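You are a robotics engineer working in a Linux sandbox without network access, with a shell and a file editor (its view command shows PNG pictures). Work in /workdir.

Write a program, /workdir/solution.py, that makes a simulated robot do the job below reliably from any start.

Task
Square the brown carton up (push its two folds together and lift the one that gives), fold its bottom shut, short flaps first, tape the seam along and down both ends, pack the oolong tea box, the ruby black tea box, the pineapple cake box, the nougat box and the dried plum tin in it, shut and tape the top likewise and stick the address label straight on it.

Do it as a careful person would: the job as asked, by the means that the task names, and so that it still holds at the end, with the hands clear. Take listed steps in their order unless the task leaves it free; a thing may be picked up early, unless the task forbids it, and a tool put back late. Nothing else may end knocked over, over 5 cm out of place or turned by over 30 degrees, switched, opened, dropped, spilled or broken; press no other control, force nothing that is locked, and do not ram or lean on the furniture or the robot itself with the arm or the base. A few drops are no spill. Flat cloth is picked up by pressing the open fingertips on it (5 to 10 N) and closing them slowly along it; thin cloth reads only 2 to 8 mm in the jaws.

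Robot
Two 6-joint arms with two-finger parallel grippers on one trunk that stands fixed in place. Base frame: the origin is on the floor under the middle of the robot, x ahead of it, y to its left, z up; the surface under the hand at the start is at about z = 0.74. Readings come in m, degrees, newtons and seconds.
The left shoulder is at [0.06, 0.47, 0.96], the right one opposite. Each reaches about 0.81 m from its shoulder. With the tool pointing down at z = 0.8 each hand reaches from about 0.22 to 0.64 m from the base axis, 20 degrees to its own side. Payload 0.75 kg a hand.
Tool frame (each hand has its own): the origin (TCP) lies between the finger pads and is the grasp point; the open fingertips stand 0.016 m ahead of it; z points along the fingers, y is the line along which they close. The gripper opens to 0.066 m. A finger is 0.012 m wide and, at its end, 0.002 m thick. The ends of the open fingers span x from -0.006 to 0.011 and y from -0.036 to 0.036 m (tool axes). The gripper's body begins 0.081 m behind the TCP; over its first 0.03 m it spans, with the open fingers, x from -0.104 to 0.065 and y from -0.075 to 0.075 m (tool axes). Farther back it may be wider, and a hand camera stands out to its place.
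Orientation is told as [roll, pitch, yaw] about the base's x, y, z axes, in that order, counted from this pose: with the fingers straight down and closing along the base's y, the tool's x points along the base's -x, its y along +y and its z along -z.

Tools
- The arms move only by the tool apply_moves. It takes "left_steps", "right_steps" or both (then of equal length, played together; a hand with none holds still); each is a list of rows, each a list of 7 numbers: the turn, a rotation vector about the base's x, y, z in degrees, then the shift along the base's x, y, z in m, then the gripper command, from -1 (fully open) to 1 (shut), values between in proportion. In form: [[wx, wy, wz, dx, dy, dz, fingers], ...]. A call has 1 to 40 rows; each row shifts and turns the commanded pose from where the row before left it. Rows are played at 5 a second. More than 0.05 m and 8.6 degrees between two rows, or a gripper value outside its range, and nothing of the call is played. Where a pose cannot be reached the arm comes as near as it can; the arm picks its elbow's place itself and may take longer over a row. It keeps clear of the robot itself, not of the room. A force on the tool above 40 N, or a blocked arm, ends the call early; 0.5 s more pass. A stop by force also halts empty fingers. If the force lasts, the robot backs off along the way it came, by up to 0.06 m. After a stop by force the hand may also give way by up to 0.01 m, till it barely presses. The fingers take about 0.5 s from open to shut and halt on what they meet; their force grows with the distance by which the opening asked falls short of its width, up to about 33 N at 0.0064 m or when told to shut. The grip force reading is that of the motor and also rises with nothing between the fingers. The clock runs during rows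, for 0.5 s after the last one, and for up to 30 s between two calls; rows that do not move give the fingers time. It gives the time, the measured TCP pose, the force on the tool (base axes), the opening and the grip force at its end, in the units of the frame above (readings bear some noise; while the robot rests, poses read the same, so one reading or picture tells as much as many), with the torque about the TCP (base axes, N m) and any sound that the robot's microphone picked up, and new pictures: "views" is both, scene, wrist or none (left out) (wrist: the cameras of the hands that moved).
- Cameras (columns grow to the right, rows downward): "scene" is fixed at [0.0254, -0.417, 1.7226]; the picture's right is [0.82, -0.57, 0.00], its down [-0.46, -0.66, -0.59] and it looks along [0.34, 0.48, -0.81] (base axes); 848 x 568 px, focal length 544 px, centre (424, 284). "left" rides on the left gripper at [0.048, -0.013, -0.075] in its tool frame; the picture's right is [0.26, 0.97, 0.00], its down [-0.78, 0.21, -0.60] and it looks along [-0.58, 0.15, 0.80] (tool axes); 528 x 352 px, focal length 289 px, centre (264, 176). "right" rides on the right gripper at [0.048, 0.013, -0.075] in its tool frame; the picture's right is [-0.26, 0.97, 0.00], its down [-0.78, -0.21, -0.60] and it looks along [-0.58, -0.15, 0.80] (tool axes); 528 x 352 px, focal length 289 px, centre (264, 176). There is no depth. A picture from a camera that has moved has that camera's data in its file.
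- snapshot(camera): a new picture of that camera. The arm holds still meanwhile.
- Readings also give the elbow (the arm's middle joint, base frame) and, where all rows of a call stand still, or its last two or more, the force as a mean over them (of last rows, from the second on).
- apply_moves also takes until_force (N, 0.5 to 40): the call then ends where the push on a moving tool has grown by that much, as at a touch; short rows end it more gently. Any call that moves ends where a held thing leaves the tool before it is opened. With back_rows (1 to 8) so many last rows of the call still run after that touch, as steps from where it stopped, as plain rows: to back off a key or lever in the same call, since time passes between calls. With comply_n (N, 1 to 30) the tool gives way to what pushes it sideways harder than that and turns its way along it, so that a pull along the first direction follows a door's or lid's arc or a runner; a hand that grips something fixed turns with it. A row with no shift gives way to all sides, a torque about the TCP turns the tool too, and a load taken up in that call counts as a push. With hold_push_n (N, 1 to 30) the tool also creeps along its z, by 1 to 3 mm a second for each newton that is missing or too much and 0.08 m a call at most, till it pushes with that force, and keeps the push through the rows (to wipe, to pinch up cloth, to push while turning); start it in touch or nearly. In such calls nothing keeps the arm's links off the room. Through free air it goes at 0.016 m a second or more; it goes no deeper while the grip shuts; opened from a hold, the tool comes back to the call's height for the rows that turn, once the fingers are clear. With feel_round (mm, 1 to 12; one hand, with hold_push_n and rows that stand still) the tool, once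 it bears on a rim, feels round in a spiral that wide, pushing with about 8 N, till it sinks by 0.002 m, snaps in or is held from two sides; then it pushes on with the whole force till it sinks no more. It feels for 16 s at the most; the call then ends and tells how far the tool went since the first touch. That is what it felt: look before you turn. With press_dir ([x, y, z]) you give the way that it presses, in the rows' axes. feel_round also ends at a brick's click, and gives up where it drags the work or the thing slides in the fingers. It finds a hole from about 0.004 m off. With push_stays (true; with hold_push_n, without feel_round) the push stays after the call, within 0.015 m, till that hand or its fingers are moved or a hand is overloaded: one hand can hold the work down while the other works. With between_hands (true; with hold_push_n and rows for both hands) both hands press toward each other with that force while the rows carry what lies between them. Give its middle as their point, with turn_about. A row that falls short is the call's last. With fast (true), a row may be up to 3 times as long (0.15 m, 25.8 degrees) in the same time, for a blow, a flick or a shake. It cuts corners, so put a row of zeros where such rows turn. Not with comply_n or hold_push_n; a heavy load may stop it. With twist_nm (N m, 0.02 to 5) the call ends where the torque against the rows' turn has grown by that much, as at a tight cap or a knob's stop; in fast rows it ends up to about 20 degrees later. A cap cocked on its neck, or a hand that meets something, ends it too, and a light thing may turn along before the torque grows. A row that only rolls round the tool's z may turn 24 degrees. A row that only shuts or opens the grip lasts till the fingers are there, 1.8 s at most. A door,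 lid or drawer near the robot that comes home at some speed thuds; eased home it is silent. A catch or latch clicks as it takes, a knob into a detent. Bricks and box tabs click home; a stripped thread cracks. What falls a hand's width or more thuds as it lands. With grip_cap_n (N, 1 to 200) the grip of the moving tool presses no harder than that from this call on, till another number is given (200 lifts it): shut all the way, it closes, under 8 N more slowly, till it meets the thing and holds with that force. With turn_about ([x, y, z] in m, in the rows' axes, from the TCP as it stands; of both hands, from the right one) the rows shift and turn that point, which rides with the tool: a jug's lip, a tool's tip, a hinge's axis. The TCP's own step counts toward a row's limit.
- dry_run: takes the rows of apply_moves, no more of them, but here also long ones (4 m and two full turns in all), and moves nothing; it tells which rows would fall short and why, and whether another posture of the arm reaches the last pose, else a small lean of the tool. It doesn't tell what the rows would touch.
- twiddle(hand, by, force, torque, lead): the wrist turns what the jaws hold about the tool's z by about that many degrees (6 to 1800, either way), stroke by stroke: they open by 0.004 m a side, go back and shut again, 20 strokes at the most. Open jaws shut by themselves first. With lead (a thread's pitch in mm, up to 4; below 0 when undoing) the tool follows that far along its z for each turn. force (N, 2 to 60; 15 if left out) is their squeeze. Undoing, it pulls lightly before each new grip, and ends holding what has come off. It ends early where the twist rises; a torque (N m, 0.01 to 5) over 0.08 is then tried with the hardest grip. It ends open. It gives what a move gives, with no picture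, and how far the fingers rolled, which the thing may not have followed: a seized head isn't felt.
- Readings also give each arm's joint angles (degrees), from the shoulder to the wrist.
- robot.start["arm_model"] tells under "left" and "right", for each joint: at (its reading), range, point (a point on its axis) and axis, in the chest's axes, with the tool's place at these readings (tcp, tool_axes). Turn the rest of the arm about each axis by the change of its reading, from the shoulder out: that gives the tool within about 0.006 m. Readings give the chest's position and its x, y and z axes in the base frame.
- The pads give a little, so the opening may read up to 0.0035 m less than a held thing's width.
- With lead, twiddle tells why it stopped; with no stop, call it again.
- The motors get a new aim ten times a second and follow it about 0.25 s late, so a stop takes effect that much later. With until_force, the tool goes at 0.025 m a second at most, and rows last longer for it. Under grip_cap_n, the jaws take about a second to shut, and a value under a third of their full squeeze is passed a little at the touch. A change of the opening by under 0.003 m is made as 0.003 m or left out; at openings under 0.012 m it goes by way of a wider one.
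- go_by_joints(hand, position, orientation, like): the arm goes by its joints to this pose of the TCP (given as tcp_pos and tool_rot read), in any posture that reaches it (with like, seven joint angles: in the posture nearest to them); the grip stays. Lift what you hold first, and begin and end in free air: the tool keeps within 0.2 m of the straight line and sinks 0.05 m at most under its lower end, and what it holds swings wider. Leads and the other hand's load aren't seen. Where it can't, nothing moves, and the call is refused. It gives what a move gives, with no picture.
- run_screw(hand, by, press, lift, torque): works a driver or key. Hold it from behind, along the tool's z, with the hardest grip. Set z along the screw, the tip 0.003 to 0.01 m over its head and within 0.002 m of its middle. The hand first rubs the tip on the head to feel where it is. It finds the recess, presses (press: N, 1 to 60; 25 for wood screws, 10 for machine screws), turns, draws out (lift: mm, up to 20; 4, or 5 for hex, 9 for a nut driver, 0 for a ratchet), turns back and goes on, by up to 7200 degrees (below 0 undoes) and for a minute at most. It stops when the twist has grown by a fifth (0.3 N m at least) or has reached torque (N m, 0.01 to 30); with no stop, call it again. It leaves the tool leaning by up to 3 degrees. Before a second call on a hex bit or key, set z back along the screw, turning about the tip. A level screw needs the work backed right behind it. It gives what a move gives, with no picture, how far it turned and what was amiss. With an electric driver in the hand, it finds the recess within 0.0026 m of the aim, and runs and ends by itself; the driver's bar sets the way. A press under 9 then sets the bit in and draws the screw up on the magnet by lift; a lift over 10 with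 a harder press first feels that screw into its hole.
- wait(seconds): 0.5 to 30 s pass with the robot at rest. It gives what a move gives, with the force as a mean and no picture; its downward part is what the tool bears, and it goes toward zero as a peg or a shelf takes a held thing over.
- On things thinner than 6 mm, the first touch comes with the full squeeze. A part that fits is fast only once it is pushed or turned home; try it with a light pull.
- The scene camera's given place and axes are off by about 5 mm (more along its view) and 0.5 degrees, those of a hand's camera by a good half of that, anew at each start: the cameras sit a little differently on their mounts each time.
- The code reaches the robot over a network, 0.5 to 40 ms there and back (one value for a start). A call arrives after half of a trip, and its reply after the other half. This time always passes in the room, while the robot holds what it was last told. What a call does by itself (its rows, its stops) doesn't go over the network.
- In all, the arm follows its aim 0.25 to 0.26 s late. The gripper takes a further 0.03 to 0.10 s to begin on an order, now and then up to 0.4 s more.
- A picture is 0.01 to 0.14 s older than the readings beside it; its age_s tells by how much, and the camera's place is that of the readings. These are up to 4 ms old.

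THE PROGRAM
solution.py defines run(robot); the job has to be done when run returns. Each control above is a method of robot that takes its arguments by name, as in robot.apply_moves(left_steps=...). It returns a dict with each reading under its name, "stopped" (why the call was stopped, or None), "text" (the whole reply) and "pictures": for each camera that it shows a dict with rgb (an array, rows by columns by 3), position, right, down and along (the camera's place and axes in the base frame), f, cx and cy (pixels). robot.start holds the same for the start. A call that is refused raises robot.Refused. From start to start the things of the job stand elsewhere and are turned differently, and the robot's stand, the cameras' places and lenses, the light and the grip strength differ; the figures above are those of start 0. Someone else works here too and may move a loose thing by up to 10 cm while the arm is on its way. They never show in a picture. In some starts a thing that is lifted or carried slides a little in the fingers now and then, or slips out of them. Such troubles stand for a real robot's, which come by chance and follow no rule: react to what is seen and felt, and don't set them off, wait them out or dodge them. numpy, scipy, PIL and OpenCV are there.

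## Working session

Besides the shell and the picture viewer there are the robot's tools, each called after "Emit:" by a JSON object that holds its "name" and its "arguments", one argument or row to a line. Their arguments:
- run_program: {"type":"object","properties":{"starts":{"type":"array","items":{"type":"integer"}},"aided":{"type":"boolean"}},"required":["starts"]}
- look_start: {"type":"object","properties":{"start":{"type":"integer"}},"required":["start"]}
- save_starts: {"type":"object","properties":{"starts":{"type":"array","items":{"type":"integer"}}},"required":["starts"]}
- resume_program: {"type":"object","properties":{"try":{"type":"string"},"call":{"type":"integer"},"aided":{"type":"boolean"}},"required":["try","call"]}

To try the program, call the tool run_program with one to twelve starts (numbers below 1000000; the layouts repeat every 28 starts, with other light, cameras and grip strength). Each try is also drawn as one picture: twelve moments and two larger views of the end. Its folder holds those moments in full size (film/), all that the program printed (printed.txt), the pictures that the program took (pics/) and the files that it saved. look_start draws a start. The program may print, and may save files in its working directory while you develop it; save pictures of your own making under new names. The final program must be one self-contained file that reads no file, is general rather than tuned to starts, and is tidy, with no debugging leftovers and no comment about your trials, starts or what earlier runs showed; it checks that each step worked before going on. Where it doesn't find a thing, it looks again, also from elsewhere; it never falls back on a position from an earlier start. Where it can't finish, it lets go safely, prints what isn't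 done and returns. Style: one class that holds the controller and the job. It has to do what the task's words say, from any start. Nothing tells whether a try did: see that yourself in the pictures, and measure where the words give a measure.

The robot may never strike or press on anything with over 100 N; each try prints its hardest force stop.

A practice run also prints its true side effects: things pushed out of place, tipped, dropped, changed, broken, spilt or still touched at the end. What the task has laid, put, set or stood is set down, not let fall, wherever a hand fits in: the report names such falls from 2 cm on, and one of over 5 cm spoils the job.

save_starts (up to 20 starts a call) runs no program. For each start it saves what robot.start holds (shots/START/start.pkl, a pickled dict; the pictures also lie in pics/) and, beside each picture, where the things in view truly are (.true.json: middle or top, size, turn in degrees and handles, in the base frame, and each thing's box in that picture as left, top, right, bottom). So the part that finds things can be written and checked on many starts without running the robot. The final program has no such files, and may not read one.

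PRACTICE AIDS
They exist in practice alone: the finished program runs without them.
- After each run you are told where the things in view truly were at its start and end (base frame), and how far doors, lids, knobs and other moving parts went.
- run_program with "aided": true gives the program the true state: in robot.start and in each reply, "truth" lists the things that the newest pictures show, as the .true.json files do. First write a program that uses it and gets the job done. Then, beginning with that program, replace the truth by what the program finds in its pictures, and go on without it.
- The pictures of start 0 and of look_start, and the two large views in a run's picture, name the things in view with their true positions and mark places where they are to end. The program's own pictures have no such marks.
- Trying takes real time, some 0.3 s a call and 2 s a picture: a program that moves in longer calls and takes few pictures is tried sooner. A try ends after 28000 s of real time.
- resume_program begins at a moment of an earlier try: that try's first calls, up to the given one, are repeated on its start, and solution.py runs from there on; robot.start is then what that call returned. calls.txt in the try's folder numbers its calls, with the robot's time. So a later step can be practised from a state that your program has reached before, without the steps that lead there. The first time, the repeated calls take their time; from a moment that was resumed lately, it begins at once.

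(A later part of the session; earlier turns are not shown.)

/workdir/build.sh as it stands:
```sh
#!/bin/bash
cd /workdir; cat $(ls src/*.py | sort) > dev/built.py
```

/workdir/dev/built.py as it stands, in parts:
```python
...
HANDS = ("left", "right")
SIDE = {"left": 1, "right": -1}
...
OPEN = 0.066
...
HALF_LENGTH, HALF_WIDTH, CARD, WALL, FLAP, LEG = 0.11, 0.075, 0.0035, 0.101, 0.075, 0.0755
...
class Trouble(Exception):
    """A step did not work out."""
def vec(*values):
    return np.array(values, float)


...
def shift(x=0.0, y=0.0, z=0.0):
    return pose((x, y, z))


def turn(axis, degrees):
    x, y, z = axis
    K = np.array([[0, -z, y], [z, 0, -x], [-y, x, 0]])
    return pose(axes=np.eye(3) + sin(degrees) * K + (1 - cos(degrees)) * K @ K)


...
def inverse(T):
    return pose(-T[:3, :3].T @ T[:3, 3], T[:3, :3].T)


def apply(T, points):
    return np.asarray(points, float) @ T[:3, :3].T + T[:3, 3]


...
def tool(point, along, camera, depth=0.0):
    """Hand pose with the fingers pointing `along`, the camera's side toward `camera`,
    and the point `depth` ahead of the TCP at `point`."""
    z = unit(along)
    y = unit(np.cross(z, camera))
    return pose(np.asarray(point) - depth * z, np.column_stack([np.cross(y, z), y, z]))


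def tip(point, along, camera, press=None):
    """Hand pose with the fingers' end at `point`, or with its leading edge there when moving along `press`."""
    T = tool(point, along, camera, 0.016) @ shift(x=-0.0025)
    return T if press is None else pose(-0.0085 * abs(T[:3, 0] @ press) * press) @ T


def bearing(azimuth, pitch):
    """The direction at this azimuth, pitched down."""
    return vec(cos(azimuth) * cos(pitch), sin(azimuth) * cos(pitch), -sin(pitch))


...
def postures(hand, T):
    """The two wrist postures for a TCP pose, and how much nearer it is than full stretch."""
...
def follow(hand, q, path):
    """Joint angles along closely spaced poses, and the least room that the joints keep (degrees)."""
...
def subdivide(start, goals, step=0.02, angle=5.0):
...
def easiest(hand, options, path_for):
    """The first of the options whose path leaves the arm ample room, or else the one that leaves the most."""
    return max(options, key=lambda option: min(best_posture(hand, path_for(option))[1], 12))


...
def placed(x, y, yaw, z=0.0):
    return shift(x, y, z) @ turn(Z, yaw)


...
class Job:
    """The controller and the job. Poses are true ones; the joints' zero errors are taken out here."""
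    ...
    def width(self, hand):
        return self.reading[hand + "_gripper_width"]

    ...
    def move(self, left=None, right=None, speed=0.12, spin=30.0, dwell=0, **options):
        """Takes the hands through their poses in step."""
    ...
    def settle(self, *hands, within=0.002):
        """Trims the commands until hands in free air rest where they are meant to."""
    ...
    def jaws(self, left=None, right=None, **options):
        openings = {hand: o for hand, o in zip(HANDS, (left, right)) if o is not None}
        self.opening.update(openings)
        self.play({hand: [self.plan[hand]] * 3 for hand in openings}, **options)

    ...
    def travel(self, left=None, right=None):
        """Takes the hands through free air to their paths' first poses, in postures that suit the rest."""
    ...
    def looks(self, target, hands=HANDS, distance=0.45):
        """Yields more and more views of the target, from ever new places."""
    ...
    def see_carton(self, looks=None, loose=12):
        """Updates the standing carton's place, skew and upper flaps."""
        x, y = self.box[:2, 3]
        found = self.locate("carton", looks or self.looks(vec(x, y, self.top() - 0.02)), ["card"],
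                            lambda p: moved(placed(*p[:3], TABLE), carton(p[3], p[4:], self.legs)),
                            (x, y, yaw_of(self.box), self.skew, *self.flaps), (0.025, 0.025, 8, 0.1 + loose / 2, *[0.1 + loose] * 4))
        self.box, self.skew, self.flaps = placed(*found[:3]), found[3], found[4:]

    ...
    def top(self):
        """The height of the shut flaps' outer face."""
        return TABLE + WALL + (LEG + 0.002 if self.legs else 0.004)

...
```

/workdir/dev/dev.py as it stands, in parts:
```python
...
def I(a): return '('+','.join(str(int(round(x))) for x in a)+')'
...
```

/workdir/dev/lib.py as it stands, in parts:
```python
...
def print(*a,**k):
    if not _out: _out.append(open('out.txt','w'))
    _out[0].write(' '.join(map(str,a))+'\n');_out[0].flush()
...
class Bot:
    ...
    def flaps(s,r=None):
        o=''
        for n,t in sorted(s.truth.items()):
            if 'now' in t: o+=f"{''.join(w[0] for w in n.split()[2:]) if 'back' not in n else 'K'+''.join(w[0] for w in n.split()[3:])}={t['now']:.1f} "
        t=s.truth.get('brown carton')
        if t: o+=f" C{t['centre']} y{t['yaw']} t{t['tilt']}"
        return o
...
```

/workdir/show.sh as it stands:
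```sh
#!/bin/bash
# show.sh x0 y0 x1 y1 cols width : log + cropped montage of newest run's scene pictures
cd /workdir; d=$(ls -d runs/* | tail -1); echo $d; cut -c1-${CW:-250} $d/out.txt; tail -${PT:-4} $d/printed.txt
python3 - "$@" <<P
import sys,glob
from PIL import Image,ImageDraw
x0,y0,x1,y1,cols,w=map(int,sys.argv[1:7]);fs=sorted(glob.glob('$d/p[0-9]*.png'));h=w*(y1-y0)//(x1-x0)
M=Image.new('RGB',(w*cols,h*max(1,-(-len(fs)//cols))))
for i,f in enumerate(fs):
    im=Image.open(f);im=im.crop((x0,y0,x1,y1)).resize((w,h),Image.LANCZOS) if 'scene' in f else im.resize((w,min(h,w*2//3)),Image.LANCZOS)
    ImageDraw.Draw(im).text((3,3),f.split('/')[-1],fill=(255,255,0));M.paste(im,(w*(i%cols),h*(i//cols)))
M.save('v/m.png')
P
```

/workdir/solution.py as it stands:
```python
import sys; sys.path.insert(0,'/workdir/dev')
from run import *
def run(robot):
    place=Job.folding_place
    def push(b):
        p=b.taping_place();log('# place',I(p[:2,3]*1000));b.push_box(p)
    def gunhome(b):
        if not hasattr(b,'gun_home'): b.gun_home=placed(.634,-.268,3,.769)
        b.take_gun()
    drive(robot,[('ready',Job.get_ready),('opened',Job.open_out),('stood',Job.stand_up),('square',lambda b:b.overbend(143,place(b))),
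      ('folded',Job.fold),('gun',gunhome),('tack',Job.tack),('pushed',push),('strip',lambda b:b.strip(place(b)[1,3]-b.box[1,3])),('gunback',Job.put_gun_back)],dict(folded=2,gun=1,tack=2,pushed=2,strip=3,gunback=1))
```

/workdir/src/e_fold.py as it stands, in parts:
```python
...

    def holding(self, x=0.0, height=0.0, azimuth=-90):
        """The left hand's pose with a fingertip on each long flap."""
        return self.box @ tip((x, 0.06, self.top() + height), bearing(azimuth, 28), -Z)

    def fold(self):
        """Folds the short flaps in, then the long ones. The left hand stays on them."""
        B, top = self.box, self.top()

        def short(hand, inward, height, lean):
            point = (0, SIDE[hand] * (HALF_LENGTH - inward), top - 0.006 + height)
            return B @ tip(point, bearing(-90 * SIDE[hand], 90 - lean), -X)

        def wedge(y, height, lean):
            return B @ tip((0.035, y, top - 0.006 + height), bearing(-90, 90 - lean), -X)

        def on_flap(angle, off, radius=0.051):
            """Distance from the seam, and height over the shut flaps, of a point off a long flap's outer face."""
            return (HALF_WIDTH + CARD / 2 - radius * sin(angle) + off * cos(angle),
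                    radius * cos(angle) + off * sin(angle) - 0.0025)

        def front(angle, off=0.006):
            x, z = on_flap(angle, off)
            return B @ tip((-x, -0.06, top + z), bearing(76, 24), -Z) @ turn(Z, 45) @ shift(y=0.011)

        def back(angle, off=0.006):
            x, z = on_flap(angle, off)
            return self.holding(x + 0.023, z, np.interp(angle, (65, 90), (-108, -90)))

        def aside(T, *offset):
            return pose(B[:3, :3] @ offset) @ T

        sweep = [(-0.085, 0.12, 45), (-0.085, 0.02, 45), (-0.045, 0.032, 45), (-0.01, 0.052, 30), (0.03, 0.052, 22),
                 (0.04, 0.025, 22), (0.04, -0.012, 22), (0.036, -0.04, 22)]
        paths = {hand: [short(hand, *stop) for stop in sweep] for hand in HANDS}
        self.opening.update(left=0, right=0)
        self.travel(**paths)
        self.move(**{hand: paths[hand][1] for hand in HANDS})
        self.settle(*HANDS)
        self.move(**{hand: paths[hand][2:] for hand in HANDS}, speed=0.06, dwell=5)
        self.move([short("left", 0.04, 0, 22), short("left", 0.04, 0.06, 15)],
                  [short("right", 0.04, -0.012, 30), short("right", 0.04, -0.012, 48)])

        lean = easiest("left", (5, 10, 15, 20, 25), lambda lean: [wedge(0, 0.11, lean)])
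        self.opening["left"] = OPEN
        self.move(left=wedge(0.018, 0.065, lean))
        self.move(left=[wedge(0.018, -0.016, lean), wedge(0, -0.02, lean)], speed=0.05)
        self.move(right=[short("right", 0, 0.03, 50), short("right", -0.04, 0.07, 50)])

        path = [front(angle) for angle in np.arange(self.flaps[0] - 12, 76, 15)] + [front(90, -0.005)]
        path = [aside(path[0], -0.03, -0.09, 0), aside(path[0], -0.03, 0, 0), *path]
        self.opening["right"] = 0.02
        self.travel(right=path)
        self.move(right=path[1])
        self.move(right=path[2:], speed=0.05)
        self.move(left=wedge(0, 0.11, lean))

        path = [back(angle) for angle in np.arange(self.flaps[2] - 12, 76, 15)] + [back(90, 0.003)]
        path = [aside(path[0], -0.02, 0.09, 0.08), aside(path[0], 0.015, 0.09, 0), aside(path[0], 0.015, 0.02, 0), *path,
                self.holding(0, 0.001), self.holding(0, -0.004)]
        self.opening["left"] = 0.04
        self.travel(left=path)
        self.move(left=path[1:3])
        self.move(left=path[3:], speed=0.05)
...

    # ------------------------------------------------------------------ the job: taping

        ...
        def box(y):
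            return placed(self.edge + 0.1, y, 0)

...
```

```bash
cd /workdir && for r in 030 031 032; do echo == $r; cat runs/${r}_start0/solution.py | cut -c1-260; cut -c1-150 runs/${r}_start0/out.txt | head -52; done
```

```text
== 030
import sys; sys.path.insert(0,'/workdir/dev')
from lib import *
def run(robot):
    b=Bot(robot,'/workdir/runs/028_start0/st_short.pkl');b.see()
    c,n,e=boxpose(b);print(c,n,e)
    a=np.radians(20)
    RL=frame(-Z*np.cos(a)-e*np.sin(a),x=-n);RR=frame(-Z*np.cos(a)+e*np.sin(a),x=-n)
    def both(*pts,**kw):
        b.go(left=[tip(c+n*.015+e*(.11-d)+Z*z,RL)+(1,) for d,z in pts],right=[tip(c+n*.015-e*(.11-d)+Z*z,RR)+(1,) for d,z in pts],**kw)
    both((-.01,1.03),(.03,.96),say='pre')
    for T in (30,0,0,0,60):
        both((.04,.90),(.034,.862),v=.015,hold=2,say='down')
        for i in range(T//30): b.call('wait',seconds=30)
        b.see(tag=f'held{T}')
        both((.03,.95),v=.03);b.see(tag='free')
    b.go(left=([.40,.30,1.05],R0,1),right=([.38,-.30,1.05],R0,1));b.see()
    b.call('wait',seconds=10);b.see()
    print(parts(b));b.save('short')
     Kbf=0.4 Kw=91.2 fbf=1.2 lbf=80.8 ltf=-1.1 lw=88.8 rw=88.8  C[0.331, 0.032, 0.866] y-74.0 t90
[0.4055 0.0515 0.    ] [ 0.962   0.2729 -0.    ] [-0.2729  0.962   0.    ]
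[120] 177s pre l:(398,142,977) e(2,4,2) r(1,0,0) F(2,0,2) w0 r:(442,-29,978) e(-2,-2,3) r(0,0,0) F(1,1,2) w0  
[121] 180s down l:(401,131,888) e(3,-3,11) r(-1,-1,0) F(2,-3,10) w0 r:(441,-17,891) e(-2,5,14) r(2,0,-1) F(4,7,14) w0  
    held30 Kbf=0.4 Kw=91.3 lbf=134.7 ltf=-1.1 lw=88.7 rbf=133.5 rtf=-0.3 rw=88.7  C[0.331, 0.032, 0.866] y-74.0 t90
    free Kbf=0.4 Kw=91.0 fbf=1.2 lbf=81.5 ltf=-1.1 lw=89.0 rbf=81.5 rw=89.0  C[0.327, 0.035, 0.866] y-74.0 t90
[126] 214s down l:(401,131,883) e(3,-3,6) r(0,-1,0) F(0,-1,9) w0 r:(440,-16,894) e(-2,7,17) r(2,-1,-1) F(3,6,14) w0  
    held0 Kbf=0.4 Kw=91.1 lbf=135.0 ltf=-1.1 lw=88.8 rbf=133.5 rtf=-0.3 rw=88.8  C[0.328, 0.036, 0.866] y-74.0 t90
    free Kbf=0.2 Kw=90.8 fbf=1.2 lbf=81.6 lw=89.2 rbf=81.6 rtf=-0.3 rw=89.2  C[0.324, 0.034, 0.866] y-74.0 t90
[130] 217s down l:(400,133,885) e(2,-1,8) r(0,-1,0) F(1,-3,9) w0 r:(440,-16,894) e(-2,7,17) r(2,-1,-1) F(5,8,16) w0  
    held0 Kbf=0.2 Kw=91.8 lbf=135.2 ltf=-1.1 lw=88.2 rbf=133.2 rtf=-0.3 rw=88.2  C[0.326, 0.037, 0.866] y-74.0 t90
    free Kbf=0.2 Kw=91.1 fbf=1.2 lbf=81.2 ltf=-1.1 lw=88.9 rbf=81.2 rw=88.9  C[0.322, 0.035, 0.866] y-74.0 t90
[134] 221s down l:(401,132,884) e(3,-2,7) r(0,-1,0) F(3,-2,10) w0 r:(440,-16,894) e(-2,7,17) r(2,-1,-1) F(2,7,17) w0  
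    held0 Kbf=0.2 Kw=91.2 lbf=135.2 ltf=-1.1 lw=88.8 rbf=133.2 rtf=-0.3 rw=88.8  C[0.323, 0.035, 0.866] y-74.0 t90
    free Kbf=0.2 Kw=91.2 fbf=1.2 lbf=82.0 ltf=-1.1 lw=88.8 rbf=81.7 rw=88.8  C[0.32, 0.034, 0.866] y-74.0 t90
[138] 224s down l:(400,132,885) e(3,-2,8) r(0,-1,0) F(1,-3,7) w0 r:(439,-17,894) e(-3,6,17) r(2,-1,-1) F(4,8,16) w0  
    held60 Kbf=0.2 Kw=91.2 lbf=135.1 ltf=-1.0 lw=88.8 rbf=133.0 rtf=-0.3 rw=88.8  C[0.32, 0.033, 0.866] y-74.0 t90
    free Kbf=0.2 Kw=90.4 fbf=1.2 lbf=81.9 ltf=-1.0 lw=89.6 rbf=81.7 rw=89.6  C[0.316, 0.03, 0.866] y-75.0 t90
     Kbf=0.2 Kw=90.4 fbf=1.2 lbf=81.3 ltf=-1.0 lw=89.6 rw=89.6  C[0.316, 0.03, 0.866] y-75.0 t90
     Kbf=0.2 Kw=90.4 fbf=1.2 lbf=81.3 ltf=-1.0 lw=89.6 rw=89.6  C[0.316, 0.03, 0.866] y-75.0 t90
C(316,30,866)y-75.0t90 Kbf(465,70,955)=0 Kw(465,70,866)=90 fbf(317,30,955)=1 lbf(371,121,919)=81 ltf(361,158,782)=-1 lw(361,158,866)=90 rw(420,-58,866
SAVED short call 147
== 031
import sys; sys.path.insert(0,'/workdir/dev')
from lib import *
def run(robot):
    b=Bot(robot,'/workdir/runs/030_start0/st_short.pkl');b.see()
    c,n,e=boxpose(b);print(c,n,e)
    RW=frame(-Z,x=-n)
    H=.916
    def pinch(t,out=0,r=.056):
        Rr=rot(e,t);R=Rr@frame(e*np.cos(.3)-Z*np.sin(.3),x=-Z)
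        return c-n*.0768+Z*H+Rr@(Z*r)-e*.098-R[:,2]*out,R
    b.go(left=tip(c+n*.028+Z*1.03,RW)+(-1,),right=pinch(0,.07)+(0,),say='pre')
    b.go(left=tip(c+n*.028+Z*.93,RW),v=.02,say='above');b.see()
    for z in (.905,.89):
        b.go(left=tip(c+n*.028+Z*z,RW),v=.006,hold=1,say=f'w{z}');b.see()
    b.go(right=pinch(0),v=.015,say='in');b.pic('scene');b.grip('right',1,hold=3,say='grip');b.see()
    for t in (20,40,55,70):
        b.go(right=pinch(t),w=4,hold=1,say=f't{t}');b.see()
        if t==55:b.pic('scene')
    b.grip('left',1,hold=2);b.go(left=tip(c+n*.035+Z*1.04,RW),v=.02,say='out');b.see()
    b.go(right=pinch(82),w=4,hold=8,say=f't82');b.see()
    b.go(right=pinch(55),w=6);b.grip('right',0.2);b.go(right=pinch(55,.07),v=.02,say='off');b.see()
    b.pic('scene')
    print(parts(b));b.save('front')
    c,n,e=boxpose(b)
    def pinchl(t,out=0,r=.056):
        Rr=rot(-e,t);R=Rr@frame(-e*np.cos(.3)-Z*np.sin(.3),x=-Z)
        return c+n*.0768+Z*H+Rr@(Z*r)+e*.098-R[:,2]*out,R
    b.go(left=[(pinchl(0,.08)[0]+Z*.05,None,0),pinchl(0,.07)],say='pre');b.go(left=pinchl(0),v=.015,say='in');b.grip('left',1,hold=3,say='grip');b.see()
    for t in (30,60,82):
        b.go(left=pinchl(t),w=4,hold=1,say=f't{t}');b.see()
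    b.pic('scene');b.call('wait',seconds=2)
    b.go(left=pinchl(55),w=6);b.grip('left',0.2);b.go(left=pinchl(55,.07),v=.02,say='off');b.see()
    b.go(left=([.40,.30,1.05],R0,-1),right=([.38,-.30,1.05],R0,-1));b.pic('scene');print(parts(b));b.save('long')
     Kbf=0.2 Kw=90.4 fbf=1.2 lbf=81.3 ltf=-1.0 lw=89.6 rw=89.6  C[0.316, 0.03, 0.866] y-75.0 t90
[0.3905 0.05   0.    ] [ 0.9647  0.2635 -0.    ] [-0.2635  0.9647  0.    ]
  !! IK left [0.4164 0.0725 1.0463] [ 0.  0. 14.] [-48.  49.  15.   0. 116. -62.] 0.606
[149] 303s pre l:(418,72,1042) e(0,0,0) r(0,0,0) F(-1,3,-1) w66 r:(357,-133,991) e(-3,-4,-2) r(0,1,0) F(-4,-2,0) w33  left hand out of reach, approach
[150] 304s above l:(419,61,934) e(1,3,-12) r(2,1,0) F(6,-6,3) w65  
     Kbf=0.2 Ktf=-1.2 Kw=90.5 fbf=1.2 lbf=83.0 lw=89.5 rbf=83.9 rw=89.5  C[0.317, 0.03, 0.866] y-75.0 t90
[152] 306s w0.905 l:(418,61,910) e(0,4,-12) r(1,1,0) F(6,-6,3) w66  
     Kbf=0.2 Ktf=-1.1 Kw=90.3 fbf=1.2 lbf=101.4 lw=89.7 rbf=101.7 rw=89.7  C[0.316, 0.029, 0.866] y-75.0 t90
[154] 308s w0.89 l:(418,61,899) e(0,3,-7) r(1,1,0) F(6,-5,4) w66  
     Kbf=0.2 Ktf=-1.1 Kw=90.3 fbf=1.2 lbf=106.5 lw=89.7 rbf=107.6 rw=89.7  C[0.316, 0.029, 0.866] y-74.0 t90
[156] 309s in r:(340,-69,971) e(-2,-4,-1) r(0,1,1) F(-4,-3,1) w33  
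[158] 311s grip r:(340,-68,970) e(-2,-3,-2) r(0,1,1) F(-3,-3,3) w2  
     Kbf=0.2 Ktf=-0.5 Kw=91.1 fbf=1.7 lbf=106.5 lw=88.9 rbf=107.6 rw=88.9  C[0.317, 0.03, 0.866] y-74.0 t90
[160] 312s t20 r:(356,-61,968) e(-5,-1,-1) r(1,0,1) F(-6,-4,2) w2  
     Kbf=0.2 Ktf=-0.6 Kw=91.6 fbf=17.4 lbf=106.8 lw=88.4 rbf=108.1 rw=88.4  C[0.318, 0.033, 0.868] y-74.0 t90
[162] 314s t40 r:(370,-56,962) e(-6,-1,3) r(2,-1,1) F(-8,-3,4) w4  
     Kbf=0.2 Ktf=0.1 Kw=92.6 fbf=30.7 ftf=1.2 lbf=107.0 lw=87.4 rbf=108.7 rw=87.4  C[0.317, 0.033, 0.868] y-73.0 t91
[164] 316s t55 r:(380,-52,959) e(-6,1,10) r(3,-2,1) F(-9,-7,11) w7  
     Kbf=0.2 Ktf=3.4 Kw=92.8 fbf=33.2 ftf=1.2 lbf=107.0 lw=87.2 rbf=109.3 rw=87.2  C[0.32, 0.032, 0.868] y-70.0 t91
[167] 318s t70 r:(388,-49,955) e(-5,2,20) r(4,-3,0) F(-11,-8,16) w11  
     Kbf=0.2 Ktf=6.1 Kw=92.8 fbf=35.9 ftf=1.2 lbf=107.0 lw=87.2 rbf=110.2 rw=87.2  C[0.322, 0.029, 0.867] y-66.0 t90
  !! IK left [0.4226 0.0588 1.0185] [ 0.  0. 15.] [-49.  53.  12.   0. 115. -64.] 0.606
[170] 321s out l:(422,59,1021) e(0,0,0) r(0,0,0) F(-2,1,1) w0  left hand out of reach, approached as far as the arm can: row 7 (row 7: the arm is stre
     Kbf=-0.9 Kw=88.7 fbf=65.0 ftf=1.3 lbf=87.5 rbf=88.7 rtf=-0.3 rw=91.3  C[0.307, 0.022, 0.874] y-67.0 t93
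[172] 324s t82 r:(392,-50,924) e(-4,1,1) r(0,0,0) F(-6,-2,4) w2  
     Kbf=-0.9 Kw=88.7 fbf=78.2 ftf=1.3 lbf=88.7 rbf=89.2 rtf=-0.3 rw=91.3  C[0.306, 0.022, 0.873] y-67.0 t92
[176] 328s off r:(418,-111,945) e(-3,2,-15) r(0,3,0) F(-2,0,0) w26  
     Kbf=-0.9 Kw=88.7 fbf=40.9 lbf=84.5 lw=91.3 rbf=87.6 rtf=-0.3 rw=91.3  C[0.317, 0.006, 0.866] y-63.0 t90
C(317,6,866)y-63.0t90 Kbf(453,79,955)=-1 Kw(452,79,866)=89 fbf(339,18,946)=41 lbf(352,109,917)=84 lw(334,143,866)=91 rbf(417,-23,915)=88 rtf(435,-57,7
SAVED front call 178
[179] 332s pre l:(377,224,998) e(-2,0,5) r(1,0,0) F(0,-1,3) w33  
[180] 334s in l:(403,169,971) e(-6,4,-1) r(0,1,0) F(-3,2,1) w33  
[181] 336s grip l:(403,168,971) e(-6,3,-1) r(0,1,0) F(-2,2,2) w2  
     Kbf=-0.3 Kw=88.8 fbf=40.6 lbf=84.5 ltf=-1.0 lw=91.2 rbf=87.5 rtf=-0.3 rw=91.2  C[0.314, 0.002, 0.866] y-62.0 t90
  !! IK left [0.3933 0.1567 0.9673] [  49.  -65. -109.] [ -33.    5.  136. -142.   39.  175.] 0.283
[183] 337s t30 l:(396,159,970) e(0,0,0) r(0,0,0) F(4,-1,4) w2  left hand out of reach, approached as far as the arm can: row 6 (row 6: joint 6 at its 
     Kbf=16.5 Kw=89.2 fbf=38.2 lbf=84.6 ltf=-1.0 lw=90.8 rbf=86.9 rtf=-0.3 rw=90.8  C[0.316, 0.001, 0.866] y-63.0 t90
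  !! IK left [0.3935 0.1572 0.9672] [  54.  -62. -113.] [ -34.    5.  136. -144.   39. -179.] 0.281
[185] 338s t60 l:(396,158,970) e(0,0,0) r(0,0,0) F(6,-2,2) w2  left hand out of reach, approached as far as the arm can: row 1 (row 1: joint 6 at its 
     Kbf=16.8 Kw=89.2 fbf=38.2 lbf=84.6 ltf=-1.0 lw=90.8 rbf=86.9 rtf=-0.3 rw=90.8  C[0.316, 0.001, 0.866] y-63.0 t90
  !! IK left [0.3936 0.1572 0.9666] [  55.  -62. -114.] [ -34.    5.  136. -145.   39. -179.] 0.281
[187] 339s t82 l:(396,158,969) e(0,0,0) r(0,0,0) F(5,-3,3) w2  left hand out of reach, approached as far as the arm can: row 1 (row 1: joint 6 at its 
     Kbf=17.0 Kw=89.2 fbf=38.2 lbf=84.6 ltf=-1.0 lw=90.8 rbf=86.9 rtf=-0.3 rw=90.8  C[0.316, 0.001, 0.866] y-63.0 t90
  !! IK left [0.3919 0.1562 0.9664] [  56.  -61. -116.] [ -35.    5.  136. -146.   39. -176.] 0.279
[191] 342s None l:(394,159,970) e(0,0,0) r(0,0,0) F(2,-1,3) w3  left hand out of reach, approached as far as the arm can: row 1 (row 1: joint 6 at its
  !! IK left [0.3797 0.1662 0.9676] [  58.  -58. -118.] [ -35.    2.  140. -147.   39. -173.] 0.264
[193] 344s off l:(393,159,967) e(0,0,0) r(0,0,0) F(1,-2,-2) w26  left hand out of reach, approached as far as the arm can: row 1 (row 1: joint 6 at it
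     Kbf=4.1 Kw=89.1 fbf=38.2 lbf=84.5 ltf=-1.0 lw=90.9 rbf=86.9 rtf=-0.3 rw=90.9  C[0.313, -0.003, 0.866] y-61.0 t90
  !! IK left [0.395  0.2022 0.9928] [ 10. -52. -55.] [-36.  -9. 129. -36.  10.  48.] 0.313
[195] 346s None l:(391,195,978) e(0,0,0) r(0,0,0) F(0,0,-2) w66 r:(406,-168,976) e(26,132,-74) r(59,-1,35) F(5,3,-1) w66  left hand out of reach, appr
C(313,-3,866)y-61.0t90 Kbf(443,72,955)=4 Kw(446,74,866)=89 fbf(333,8,947)=38 lbf(344,100,917)=84 ltf(324,133,782)=-1 lw(325,133,866)=91 rbf(415,-30,91
SAVED long call 196
== 032
import sys; sys.path.insert(0,'/workdir/dev')
from lib import *
def run(robot):
    b=Bot(robot,'/workdir/runs/031_start0/st_front.pkl');b.see()
    c,n,e=boxpose(b);H=.916
    b.rel('right',[0,-.08,.04],say='back')
    hd=V(.408,-.241,.769);R=Rz(3)@Ry(-60)@R0
    reach(b,'right',(V(.38,-.28,.98),R),g=-1)
    b.go(right=(hd+V(-0.03,0,0.08),R))
    b.go(right=(hd+V(0,0,-0.003),R),v=0.015,say='down')
    b.grip('right',1,say='grip')
    b.go(right=(hd+V(0,-.02,0.15),R),v=0.015,say='lift')
    b.go(right=(V(.42,-.36,1.08),R0),hold=3,say='hang');b.see();print(gunsay(b))
    def pinchl(t,out=0,r=.056):
        Rr=rot(-e,t);R=Rr@frame(-e*np.cos(.3)-Z*np.sin(.3),x=Z)
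        return c+n*.0768+Z*H+Rr@(Z*r)+e*.098-R[:,2]*out,R
    p,R=pinchl(0,.08)
    reach(b,'left',(p+Z*.06,R),[pinchl(0),pinchl(40),pinchl(82)],g=0)
    b.go(left=pinchl(0,.07));b.go(left=pinchl(0),v=.015,say='in');b.grip('left',1,hold=3,say='grip');b.see()
    c=V(.39,-.10,0);n=V(1,0,0);e=V(0,1,0)
    b.go(left=pinchl(0),v=.015,w=3,say='drag');b.see()
    for t in (30,60,82):
        b.go(left=pinchl(t),w=4,hold=1,say=f't{t}');b.see()
    b.pic('scene');b.call('wait',seconds=2)
    b.go(left=pinchl(48),w=6);b.grip('left',0.3);b.go(left=pinchl(48,.07),v=.02,say='off');b.see()
    b.pic('scene');print(parts(b));b.save('long')
     Kbf=-0.9 Kw=88.7 fbf=40.9 lbf=84.5 lw=91.3 rbf=87.6 rtf=-0.3 rw=91.3  C[0.317, 0.006, 0.866] y-63.0 t90
[180] 329s back r:(423,-190,987) e(3,3,-13) r(1,3,0) F(5,2,-2) w26  
  by joints right [ 51. -12. 140.  93. -40. -65.] 38
[182] 334s reach r:(380,-281,970) e(0,-1,-10) r(-1,1,0) F(2,2,-1) w66  
[184] 337s down r:(405,-244,762) e(-3,-3,-4) r(-1,1,0) F(-1,-2,3) w66  
[185] 338s grip r:(406,-243,761) e(-2,-2,-5) r(0,1,0) F(-1,0,2) w22  
[186] 341s lift r:(404,-263,901) e(-4,-2,-18) r(-2,2,0) F(2,3,-6) w22  
  !! IK right [ 0.4185 -0.3476  1.0599] [ 0. -7.  0.] [  20.   -1.   92.  178.  -82. -160.] 0.463
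[187] 343s hang r:(416,-345,1050) e(0,0,0) r(0,0,0) F(-5,-2,-7) w22  right hand out of reach, approached as far as the arm can: row 8 (row 8: joint 4 
     Kbf=-0.9 Ktf=1.5 Kw=88.7 fbf=40.9 lbf=84.5 lw=91.3 rbf=87.6 rw=91.3  C[0.317, 0.006, 0.866] y-63.0 t90
   GUN P(504,-377,830) phi=90.7 bank=16.8 skew=-7.7 | beta=9.9 pitch=1.7 Pin(-60,-22,230)
  by joints left [-16. -15. 135.  84. -45. 116.] -50
[190] 349s reach l:(376,232,1046) e(2,-1,-9) r(1,2,0) F(-1,0,0) w33  
[192] 351s in l:(406,169,966) e(-3,4,-6) r(1,1,0) F(-3,2,1) w33  
[193] 353s grip l:(406,168,966) e(-2,3,-6) r(1,1,0) F(-4,3,2) w0  
     Kbf=-1.0 Ktf=1.4 Kw=88.8 fbf=40.5 lbf=84.5 ltf=-1.0 lw=91.2 rbf=87.5  C[0.332, 0.003, 0.866] y-64.0 t90
[195] 356s drag l:(466,2,965) e(-1,4,-7) r(1,0,1) F(-6,5,2) w0  
     Kbf=-0.8 Ktf=1.3 Kw=88.8 fbf=40.2 lbf=84.5 lw=91.2 rbf=87.4 rw=91.2  C[0.346, -0.06, 0.866] y-81.0 t90
[197] 358s t30 l:(439,-1,938) e(0,1,-27) r(2,2,0) F(5,-3,-2) w0  
     Kbf=1.5 Kw=88.9 fbf=39.8 lbf=84.5 ltf=-1.0 lw=91.1 rbf=87.3 rw=91.1  C[0.343, -0.064, 0.866] y-81.0 t90
  !! IK left [ 0.4311 -0.002   0.9568] [-71.  46.  25.] [-40.  30.  99.  63. -43. 177.] 0.437
[199] 359s t60 l:(432,-1,934) e(0,0,0) r(0,0,0) F(4,-4,-3) w0  left hand out of reach, approached as far as the arm can: row 4 (row 4: joint 6 at its 
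     Kbf=1.5 Kw=88.9 fbf=39.7 lbf=84.5 ltf=-1.0 lw=91.1 rbf=87.3 rw=91.1  C[0.342, -0.064, 0.866] y-81.0 t90
  !! IK left [ 0.4305 -0.0012  0.9334] [-70.  44.  26.] [ -40.   32.  100.   61.  -43. -178.] 0.435
[201] 360s t82 l:(432,-1,934) e(0,0,0) r(0,0,0) F(2,-1,-3) w0  left hand out of reach, approached as far as the arm can: row 1 (row 1: joint 6 at its 
     Kbf=1.5 Kw=88.9 fbf=39.7 lbf=84.5 ltf=-1.0 lw=91.1 rbf=87.3 rw=91.1  C[0.342, -0.064, 0.866] y-81.0 t90
  !! IK left [ 0.4286 -0.0016  0.9439] [-71.  44.  25.] [ -41.   31.  100.   61.  -43. -178.] 0.433
[205] 363s None l:(431,-1,934) e(0,0,0) r(0,0,0) F(1,0,-3) w0  left hand out of reach, approached as far as the arm can: row 1 (row 1: joint 6 at its 
  !! IK left [0.4254 0.0154 0.9423] [-69.  45.  26.] [-39.  29. 103.  64. -44. 179.] 0.423
[207] 365s off l:(431,-1,942) e(0,0,0) r(0,0,0) F(4,-5,-2) w23  left hand out of reach, approached as far as the arm can: row 1 (row 1: joint 6 at its
     Kbf=1.1 Kw=90.9 fbf=39.7 lbf=86.9 ltf=-1.0 lw=89.1 rbf=84.9 rw=89.1  C[0.338, -0.064, 0.866] y-79.0 t90
C(338,-64,866)y-79.0t90 Kbf(489,-37,955)=1 Kw(490,-37,866)=91 fbf(362,-59,946)=40 lbf(399,22,915)=87 ltf(392,60,782)=-1 lw(392,59,866)=89 rbf(429,-123
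SAVED long call 209
```

```bash
cd /workdir && python3 - <<'E'
s=open('src/e_fold.py').read()
old=s[s.index("        path = [front(angle) for angle in np.arange(self.flaps[0]"):s.index("        self.move(left=wedge(0, 0.11, lean))")]
new='''        bent = 80 if self.legs else 55
        path = [pinch(self.flaps[0], 0.06), pinch(self.flaps[0])]
        path += [shift(z=-0.004) @ pinch(angle) for angle in np.linspace(self.flaps[0], bent, 9)]
        self.opening["right"] = 0.045
        self.travel(right=path)
        self.move(right=path[1], speed=0.08)
        self.jaws(right=0, grip_cap_n=200)
        if not 0.0008 < self.width("right") < 0.012:
            raise Trouble("the fingers missed the long flap")
        self.move(right=path[2:], speed=0.05, dwell=5)
        self.move(right=[pinch(bent - 20), pinch(bent - 40)], speed=0.06)
        self.jaws(right=0.02)
        path = [front(angle) for angle in np.arange(bent - 65, 76, 15)] + [front(90, -0.007)]
        self.move(right=[pinch(bent - 45, 0.06), aside(path[0], 0, -0.09, 0), path[0]])
        self.move(right=path[1:], speed=0.05)
'''
s=s.replace(old,new)
s=s.replace('''        def front(angle, off=0.006):''','''        def pinch(angle, out=0.0):
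            hinge = B @ shift(x=-HALF_WIDTH - CARD / 2, z=top - 0.0025) @ turn(Y, angle)
            return hinge @ tool((0, -0.096 - out, 0.056), bearing(90, 17), -Z)

        def front(angle, off=0.006):''')
open('src/e_fold.py','w').write(s)
E
./build.sh && python3 dev/sim.py
```

```text
0 (0.47, 0.155, 0) 306s 107 calls {} [] 0 swings 
1 (0.42, 0.205, 0) 312s 111 calls {} [] 0 swings 
2 (0.47, 0.205, 1) 308s 107 calls {} [] 0 swings 
3 (0.52, 0.155, 0) 310s 108 calls {'strip:1058r': (3, '(58,34,34,-21,96,53)')} [] 2 swings 
4 (0.52, 0.155, 1) 311s 108 calls {'strip:1058r': (3, '(58,34,34,-21,96,53)')} [] 2 swings 
5 (0.42, 0.055, 1) 306s 107 calls {} [] 0 swings 
6 (0.47, 0.005, 0) 303s 107 calls {} [] 0 swings 
7 (0.47, 0.005, 1) 304s 107 calls {} [] 0 swings 
8 (0.42, 0.105, 0) 306s 107 calls {} [] 0 swings 
```

Emit:
{"name": "resume_program", "arguments": {
  "try": "066_start0",
  "call": 110,
  "aided": true
}}

```text
start 0: the program ran to its end; ended at 221 s after 50 calls; force stops 0; side effects: parcel back is still touched; picture: runs/068_start0/film.png
truly, at the start (base frame, m): brown carton middle [0.47, 0.155, 0.742], turned -90.0 degrees; oolong tea box middle [0.555, 0.452, 0.766], turned -92.0 degrees; brown carton inside top [0.425, 0.155, 0.818], turned -90.0 degrees; ruby black tea box middle [0.551, 0.358, 0.766], turned -92.0 degrees; pineapple cake box middle [0.442, 0.456, 0.764], turned -92.0 degrees; nougat box middle [0.438, 0.362, 0.764], turned -92.0 degrees; dried plum tin middle [0.343, 0.413, 0.766], turned -92.0 degrees; address label middle [0.419, -0.387, 0.815], turned -91.0 degrees; label feeder middle [0.445, -0.388, 0.777], turned -91.0 degrees; white parts board middle [0.455, 0.409, 0.743], turned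 -92.0 degrees; brown carton left bottom flap middle [0.385, 0.19, 0.748], turned to 0.0 degrees (shut 90.0, open 0.0); brown carton front bottom flap middle [0.381, 0.155, 0.742], turned to 0.0 degrees (shut 90.0, open 0.0); brown carton left wall middle [0.47, 0.19, 0.748], turned to 2.0 degrees (shut 90.0, open 0.0); red tape gun middle [0.492, -0.218, 0.769], turned 3.0 degrees; brown carton left top flap middle [0.555, 0.19, 0.748], turned to 0.0 degrees (shut 90.0, open 0.0); brown carton front top flap middle [0.559, 0.155, 0.742], turned to 0.0 degrees (shut 90.0, open 0.0)
truly, at the end (base frame, m): brown carton middle [0.26, -0.039, 0.866], turned -49.0 degrees; oolong tea box middle [0.555, 0.452, 0.766], turned -92.0 degrees; brown carton inside top [0.318, 0.011, 0.911], turned -49.0 degrees; ruby black tea box middle [0.551, 0.358, 0.766], turned -92.0 degrees; pineapple cake box middle [0.442, 0.456, 0.764], turned -92.0 degrees; nougat box middle [0.438, 0.362, 0.764], turned -92.0 degrees; dried plum tin middle [0.343, 0.413, 0.766], turned -92.0 degrees; address label middle [0.419, -0.387, 0.815], turned -91.0 degrees; brown carton back bottom flap middle [0.38, 0.055, 0.955], turned to 1.4 degrees (shut 90.0, open 0.0); brown carton back wall middle [0.381, 0.056, 0.866], turned to 92.5 degrees (shut 90.0, open 0.0); brown carton left bottom flap middle [0.271, 0.063, 0.914], turned to 88.7 degrees (shut 90.0, open 0.0); brown carton right bottom flap middle [0.37, -0.047, 0.916], turned to 85.3 degrees (shut 90.0, open 0.0); brown carton left wall middle [0.248, 0.093, 0.866], turned to 87.5 degrees (shut 90.0, open 0.0); brown carton back top flap middle [0.381, 0.056, 0.778], turned to 0.2 degrees (shut 90.0, open 0.0); brown carton front bottom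 flap middle [0.283, -0.02, 0.941], turned to 52.2 degrees (shut 90.0, open 0.0); brown carton right wall middle [0.393, -0.076, 0.866], turned to 87.5 degrees (shut 90.0, open 0.0)
truly, parts that move: brown carton left bottom flap turns from 90 (shut) to 0 (open) degrees: 0 at the start, -1 to 134.1 on the way, 88.7 at the end; brown carton front bottom flap turns from 90 (shut) to 0 (open) degrees: 0 at the start, -1 to 90.3 on the way, 52.2 at the end; brown carton left wall turns from 90 (shut) to 0 (open) degrees: 2 at the start, 2 to 90.4 on the way, 87.5 at the end; brown carton left top flap turns from 90 (shut) to 0 (open) degrees: 0 at the start, 0 to 0 on the way, 0 at the end; brown carton front top flap turns from 90 (shut) to 0 (open) degrees: 0 at the start, -1.3 to 0 on the way, -1.3 at the end; brown carton right bottom flap turns from 90 (shut) to 0 (open) degrees: 0 at the start, 0 to 134 on the way, 85.3 at the end; brown carton back bottom flap turns from 90 (shut) to 0 (open) degrees: -1.2 at the start, -2.4 to 3.4 on the way, 1.4 at the end; brown carton right wall turns from 90 (shut) to 0 (open) degrees: 90.4 at the start, 87.3 to 90.4 on the way, 87.5 at the end
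```

```bash
cd /workdir && ./show.sh 200 100 700 480 3 460
```

```text
runs/068_start0
[112] 157s fold l:(380,231,946) e(-6,1,2) r(0,0,0) F(1,0,2) w0 r:(405,-183,946) e(2,-1,2) r(-1,0,0) F(1,1,2) w0 
       carton(310,20,866,-87,90) 
[116] 164s fold l:(393,100,893) e(2,-4,5) r(-1,0,0) F(2,-3,9) w0 r:(395,-53,891) e(-3,3,3) r(1,-1,0) F(-1,3,8) w0 
       carton(312,21,866,-87,90) lbf=134 rbf=134 
[118] 166s fold 
       lbf=72 rbf=106 
[120] 167s fold l:(431,50,989) e(2,1,-3) r(0,0,1) F(-7,5,-3) w66 
[122] 170s fold l:(435,33,915) e(6,2,7) r(0,-1,1) F(-4,8,6) w66 
       carton(313,16,866,-87,90) Kw=93 lbf=113 lw=87 rw=87 
[124] 172s fold r:(400,-138,992) e(-1,0,0) r(0,0,0) F(4,2,0) w0 
       rbf=99 
[127] 176s fold r:(318,-75,975) e(0,0,3) r(1,0,1) F(-4,-3,2) w46 
[130] 182s fold r:(376,-73,936) e(1,0,14) r(3,-5,0) F(-5,-4,14) w4 
       carton(316,16,867,-89,90) Kbf=3 fbf=69 rbf=88 
[132] 185s fold r:(355,-74,961) e(0,0,2) r(1,0,0) F(5,1,0) w2 
       carton(313,15,866,-89,90) Kbf=2 fbf=40 rbf=84 
[135] 189s fold r:(315,-46,983) e(-1,1,0) r(1,0,0) F(-2,-4,1) w20 
       fbf=35 
[137] 192s fold r:(360,-41,958) e(1,5,33) r(4,-3,0) F(-5,-5,23) w18 
       carton(324,17,866,-88,90) Kbf=-2 Ktf=6 fbf=61 lbf=115 rbf=86 
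[139] 194s fold l:(430,29,1036) e(1,-1,-2) r(1,0,0) F(-7,7,-3) w66 
       carton(320,17,866,-89,90) fbf=90 lbf=90 rbf=90 
[142] 199s fold l:(520,120,972) e(-1,-2,-3) r(0,1,-1) F(-8,3,0) w40 
[144] 204s fold l:(398,101,927) e(9,4,3) r(-1,0,0) F(6,6,4) w39 
       carton(263,-24,868,-54,90) Kbf=2 Ktf=1 
[146] 207s fold r:(364,-194,1038) e(-1,2,0) r(1,0,0) F(4,2,-1) w20 
       carton(261,-38,866,-50,90) fbf=53 rbf=85 
   fit1 card n2 (355,30,18,105,90,87,89,90) q0.21 sd(2,1,1,1,10,5,5,12)
   fit2 card n2 (325,10,40,87,70,93,90,96) q0.37 sd(1,1,1,1,7,29,30,27)
   fit3 card n4 (350,25,23,103,99,77,90,90) q0.27 sd(2,1,1,1,3,6,6,12)
   fit4 card n4 (325,8,40,87,62,100,90,112) q0.45 sd(0,0,0,0,4,25,30,19)
   fit5 card n6 (351,28,19,105,94,81,90,90) q0.25 sd(1,1,1,0,4,4,11,12)
   fit6 card n6 (324,8,40,87,63,104,88,62) q0.43 sd(0,0,0,0,3,25,29,17)
FAILED folded Trouble('the carton is not to be seen') line [962, 738, 706]
```

```bash
cd /workdir && python3 - <<'E'
s=open('src/e_fold.py').read()
old=s[s.index("    def holding("):s.index("    # ------------------------------------------------------------------ the job: taping")]
new='''    def holding(self, x=0.0, height=0.0, azimuth=-90):
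        """The left hand's pose with a fingertip on each long flap."""
        return self.box @ tip((x, 0.06, self.top() + height), bearing(azimuth, 28), -Z)

    def wedging(self, y, height):
        """The left hand's pose with a fingertip on each short flap."""
        def leaning(lean, y, height):
            return self.box @ tip((0.025, y, self.top() + height), bearing(-90, 90 - lean), -X)

        return leaning(easiest("left", range(5, 26, 5), lambda lean: [leaning(lean, 0, 0.1)]), y, height)

    def fold_short_flaps(self):
        """Folds both short flaps in at once. The left hand stays on them."""
        def short(hand, inward, height, lean):
            point = (0, SIDE[hand] * (HALF_LENGTH - inward), self.top() + height)
            return self.box @ tip(point, bearing(-90 * SIDE[hand], 90 - lean), -X)

        sweep = [(-0.085, 0.114, 45), (-0.085, 0.014, 45), (-0.045, 0.026, 45), (-0.01, 0.046, 30), (0.03, 0.046, 22),
                 (0.04, 0.019, 22), (0.04, -0.018, 22), (0.036, -0.046, 22)]
        paths = {hand: [short(hand, *stop) for stop in sweep] for hand in HANDS}
        self.opening.update(left=0, right=0)
        self.travel(**paths)
        self.move(**{hand: paths[hand][1] for hand in HANDS})
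        self.settle(*HANDS)
        self.move(**{hand: paths[hand][2:] for hand in HANDS}, speed=0.06, dwell=5)
        self.move([short("left", 0.04, -0.006, 22), short("left", 0.04, 0.054, 15)],
                  [short("right", 0.04, -0.018, 30), short("right", 0.04, -0.018, 48)])
        self.opening["left"] = OPEN
        self.move(left=self.wedging(0.018, 0.06))
        self.move(left=[self.wedging(0.018, -0.022), self.wedging(0, -0.024)], speed=0.05)
        self.move(right=[short("right", 0, 0.024, 50), short("right", -0.04, 0.064, 50)])

    def bending(self, hand, angle, out=0.0, down=0.0):
        """The pose that pinches a long flap from its end: the back one for the left hand, the front one for the right."""
        side = SIDE[hand]
        hinge = self.box @ shift(x=side * (HALF_WIDTH + CARD / 2), z=self.top() - 0.0025 - down) @ turn(Y, -side * angle)
        return hinge @ tool((0, side * (0.096 + out), 0.056), bearing(-90 * side, 17), -Z)

    def bend_flap(self, hand, start, end):
        path = [self.bending(hand, start, 0.06), self.bending(hand, start)]
        path += [self.bending(hand, angle, down=0.003) for angle in np.linspace(start, end, 9)]
        self.opening[hand] = 0.045
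        self.travel(**{hand: path + [self.bending(hand, 76)]})
        self.move(**{hand: path[1]}, speed=0.08)
        self.jaws(**{hand: 0}, grip_cap_n=200)
        if not 0.0008 < self.width(hand) < 0.012:
            raise Trouble("the fingers missed a long flap")
        self.move(**{hand: path[2:]}, speed=0.05, dwell=3)

    def fold_long_flaps(self):
        """Bends the long flaps in with a pinch, as the light carton would slide off a push. The left hand stays on them."""
        def pushing(angle, y=0.0):
            x, z = apply(turn(Y, -angle), (0.006, 0, 0.051))[::2]
            return self.box @ shift(y=y) @ inverse(self.box) @ self.holding(HALF_WIDTH + 0.025 + x, z - 0.0025, -105)

        self.bend_flap("right", self.flaps[0], 45)
        self.move(left=[self.wedging(0, 0.1), shift(y=0.12) @ self.wedging(0, 0.1)])
        self.move(right=[self.bending("right", angle, down=0.003) for angle in (60, 76)], speed=0.05)
        self.bend_flap("left", self.flaps[2], 78)
        self.move(left=[self.bending("left", angle) for angle in (58, 38)], speed=0.06)
        self.jaws(left=0.04)
        self.move(left=[self.bending("left", 30, 0.06), pushing(10, 0.09), pushing(10)])
        self.move(left=[*map(pushing, (28, 45, 60)), self.holding(0, 0.022), self.holding(0, 0.016)], speed=0.05)
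        self.jaws(right=0.008)
        self.move(right=self.bending("right", 78, 0.07), speed=0.06)
        self.move(self.holding(0, -0.004), shift(0, -0.03, 0.08) @ self.bending("right", 45, 0.07), speed=0.08)
        self.flaps = np.full(4, 90.0)
        self.see_carton(self.looks(vec(*self.box[:2, 3], self.top() - 0.03), ["right"]))
        if min(self.flaps[0], self.flaps[2]) < 75:
            raise Trouble("the flaps did not fold shut")

'''
s=s.replace(old,new)
open('src/e_fold.py','w').write(s)
s=open('solution.py').read()
s=s.replace("('folded',Job.fold)","('short',Job.fold_short_flaps),('folded',Job.fold_long_flaps)").replace("dict(folded=2","dict(short=2,folded=2")
open('solution.py','w').write(s)
E
./build.sh && python3 dev/sim.py
```

```text
0 (0.47, 0.155, 0) 311s 111 calls {} [] 2 swings 
1 (0.42, 0.205, 0) 317s 115 calls {} [] 2 swings 
2 (0.47, 0.205, 1) 314s 111 calls {} [] 2 swings 
3 (0.52, 0.155, 0) 316s 112 calls {'strip:1047r': (3, '(58,34,34,-21,96,53)')} [] 4 swings 
4 (0.52, 0.155, 1) 316s 112 calls {'strip:1047r': (3, '(58,34,34,-21,96,53)')} [] 4 swings 
5 (0.42, 0.055, 1) 311s 111 calls {} [] 2 swings 
6 (0.47, 0.005, 0) 309s 111 calls {} [] 2 swings 
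7 (0.47, 0.005, 1) 310s 111 calls {} [] 2 swings 
8 (0.42, 0.105, 0) 311s 111 calls {} [] 2 swings 
```

```bash
cd /workdir && python3 dev/sim.py 0 3; cat > /tmp/t3.py <<'E'
import sys;sys.path.insert(0,'/workdir/dev')
from dev import *
class J(Job):
    def __init__(s): s.slid=np.zeros(3);s.swivel=-26;s.legs=True
j=J()
for legs,x,y,st in ((1,.385,.04,0),(1,.41,.0,0),(1,.385,.07,0),(0,.30,.04,-56),(0,.35,.04,-56),(0,.40,.04,-56)):
    j.legs=legs;j.box=placed(x,y,0)
    P=[j.wedging(0,.1),shift(y=.12)@j.wedging(0,.1),j.bending('left',st,.06),j.bending('left',st),j.bending('left',(st+78)/2),j.bending('left',78),j.bending('left',30,.06),j.holding(.1,.05,-105),j.holding()]
    q=postures('left',P[0])[0][0];o=''
    for a,b in zip(P,P[1:]):
        qs,r=follow('left',q,subdivide(a,[b]));q=qs[-1];o+=f' {I(q[3:])}m{np.abs(np.array(qs)[:,4]).min():.0f}'
    print(legs,x,y,I(postures('left',P[0])[0][0]),o)
E
python3 /tmp/t3.py
```

```text
0 (0.47, 0.155, 0) 311s 111 calls {} [] 2 swings ['swing l bend_flap', 'swing l looks']
3 (0.52, 0.155, 0) 316s 112 calls {'strip:1047r': (3, '(58,34,34,-21,96,53)')} [] 4 swings ['swing l stand_up', 'swing l looks', 'swing l bend_flap', 'swing l looks']
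1 0.385 0.04 (-47,34,45,-10,89,-48)  (-12,80,-35)m80 (-83,71,125)m45 (-87,64,122)m64 (-107,57,178)m57 (-128,68,237)m58 (-95,64,165)m62 (-65,76,104)m63 (-86,51,124)m51
1 0.41 0.0 (-45,41,36,-17,85,-46)  (-21,75,-31)m75 (-84,68,120)m47 (-86,62,117)m62 (-107,53,174)m53 (-130,63,234)m54 (-97,60,162)m58 (-64,76,96)m60 (-84,49,118)m49
1 0.385 0.07 (-46,32,49,-7,92,-46)  (-8,83,-34)m83 (-81,74,126)m47 (-85,68,123)m68 (-104,60,178)m60 (-124,71,237)m61 (-92,67,165)m65 (-64,78,106)m66 (-84,54,126)m54
0 0.3 0.04 (-57,28,69,-3,79,-57)  (-4,70,-46)m70 (-82,84,86)m47 (-88,80,83)m80 (-107,61,161)m61 (-141,83,256)m61 (-109,67,190)m67 (-74,65,123)m60 (-111,49,152)m49
0 0.35 0.04 (-52,35,58,-3,84,-52)  (-4,73,-41)m73 (-81,86,79)m51 (-85,81,76)m81 (-101,61,154)m61 (-135,78,250)m61 (-104,66,183)m66 (-70,69,118)m62 (-101,50,144)m50
0 0.4 0.04 (-47,40,49,-7,84,-47)  (-8,72,-34)m72 (-79,88,70)m56 (-83,84,67)m84 (-95,62,147)m62 (-129,74,244)m61 (-100,66,176)m65 (-67,73,111)m63 (-93,51,137)m51
```

```bash
cd /workdir && sed -i 's/bearing(-90 \* side, 17), -Z)/bearing(-90 * side, 17), Z)/' src/e_fold.py && ./build.sh && python3 dev/sim.py 0 1 3 5 6;  sed -i 's/bearing(-90 \* side, 17), Z)/bearing(-90 * side, 17), side * Z)/' src/e_fold.py && ./build.sh && python3 dev/sim.py 0 1 3 5 6
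```

```text
0 (0.47, 0.155, 0) 315s 111 calls {} [] 1 swings ['swing r looks']
1 (0.42, 0.205, 0) 321s 115 calls {} [] 1 swings ['swing r looks']
3 (0.52, 0.155, 0) 319s 112 calls {'strip:1047r': (3, '(58,34,34,-21,96,53)')} [] 3 swings ['swing l stand_up', 'swing l looks', 'swing r looks']
5 (0.42, 0.055, 1) 315s 111 calls {} [] 1 swings ['swing r looks']
6 (0.47, 0.005, 0) 313s 111 calls {} [] 1 swings ['swing r looks']
0 (0.47, 0.155, 0) 314s 111 calls {} [] 0 swings []
1 (0.42, 0.205, 0) 319s 115 calls {} [] 0 swings []
3 (0.52, 0.155, 0) 318s 112 calls {'strip:1047r': (3, '(58,34,34,-21,96,53)')} [] 2 swings ['swing l stand_up', 'swing l looks']
5 (0.42, 0.055, 1) 313s 111 calls {} [] 0 swings []
6 (0.47, 0.005, 0) 311s 111 calls {} [] 0 swings []
```

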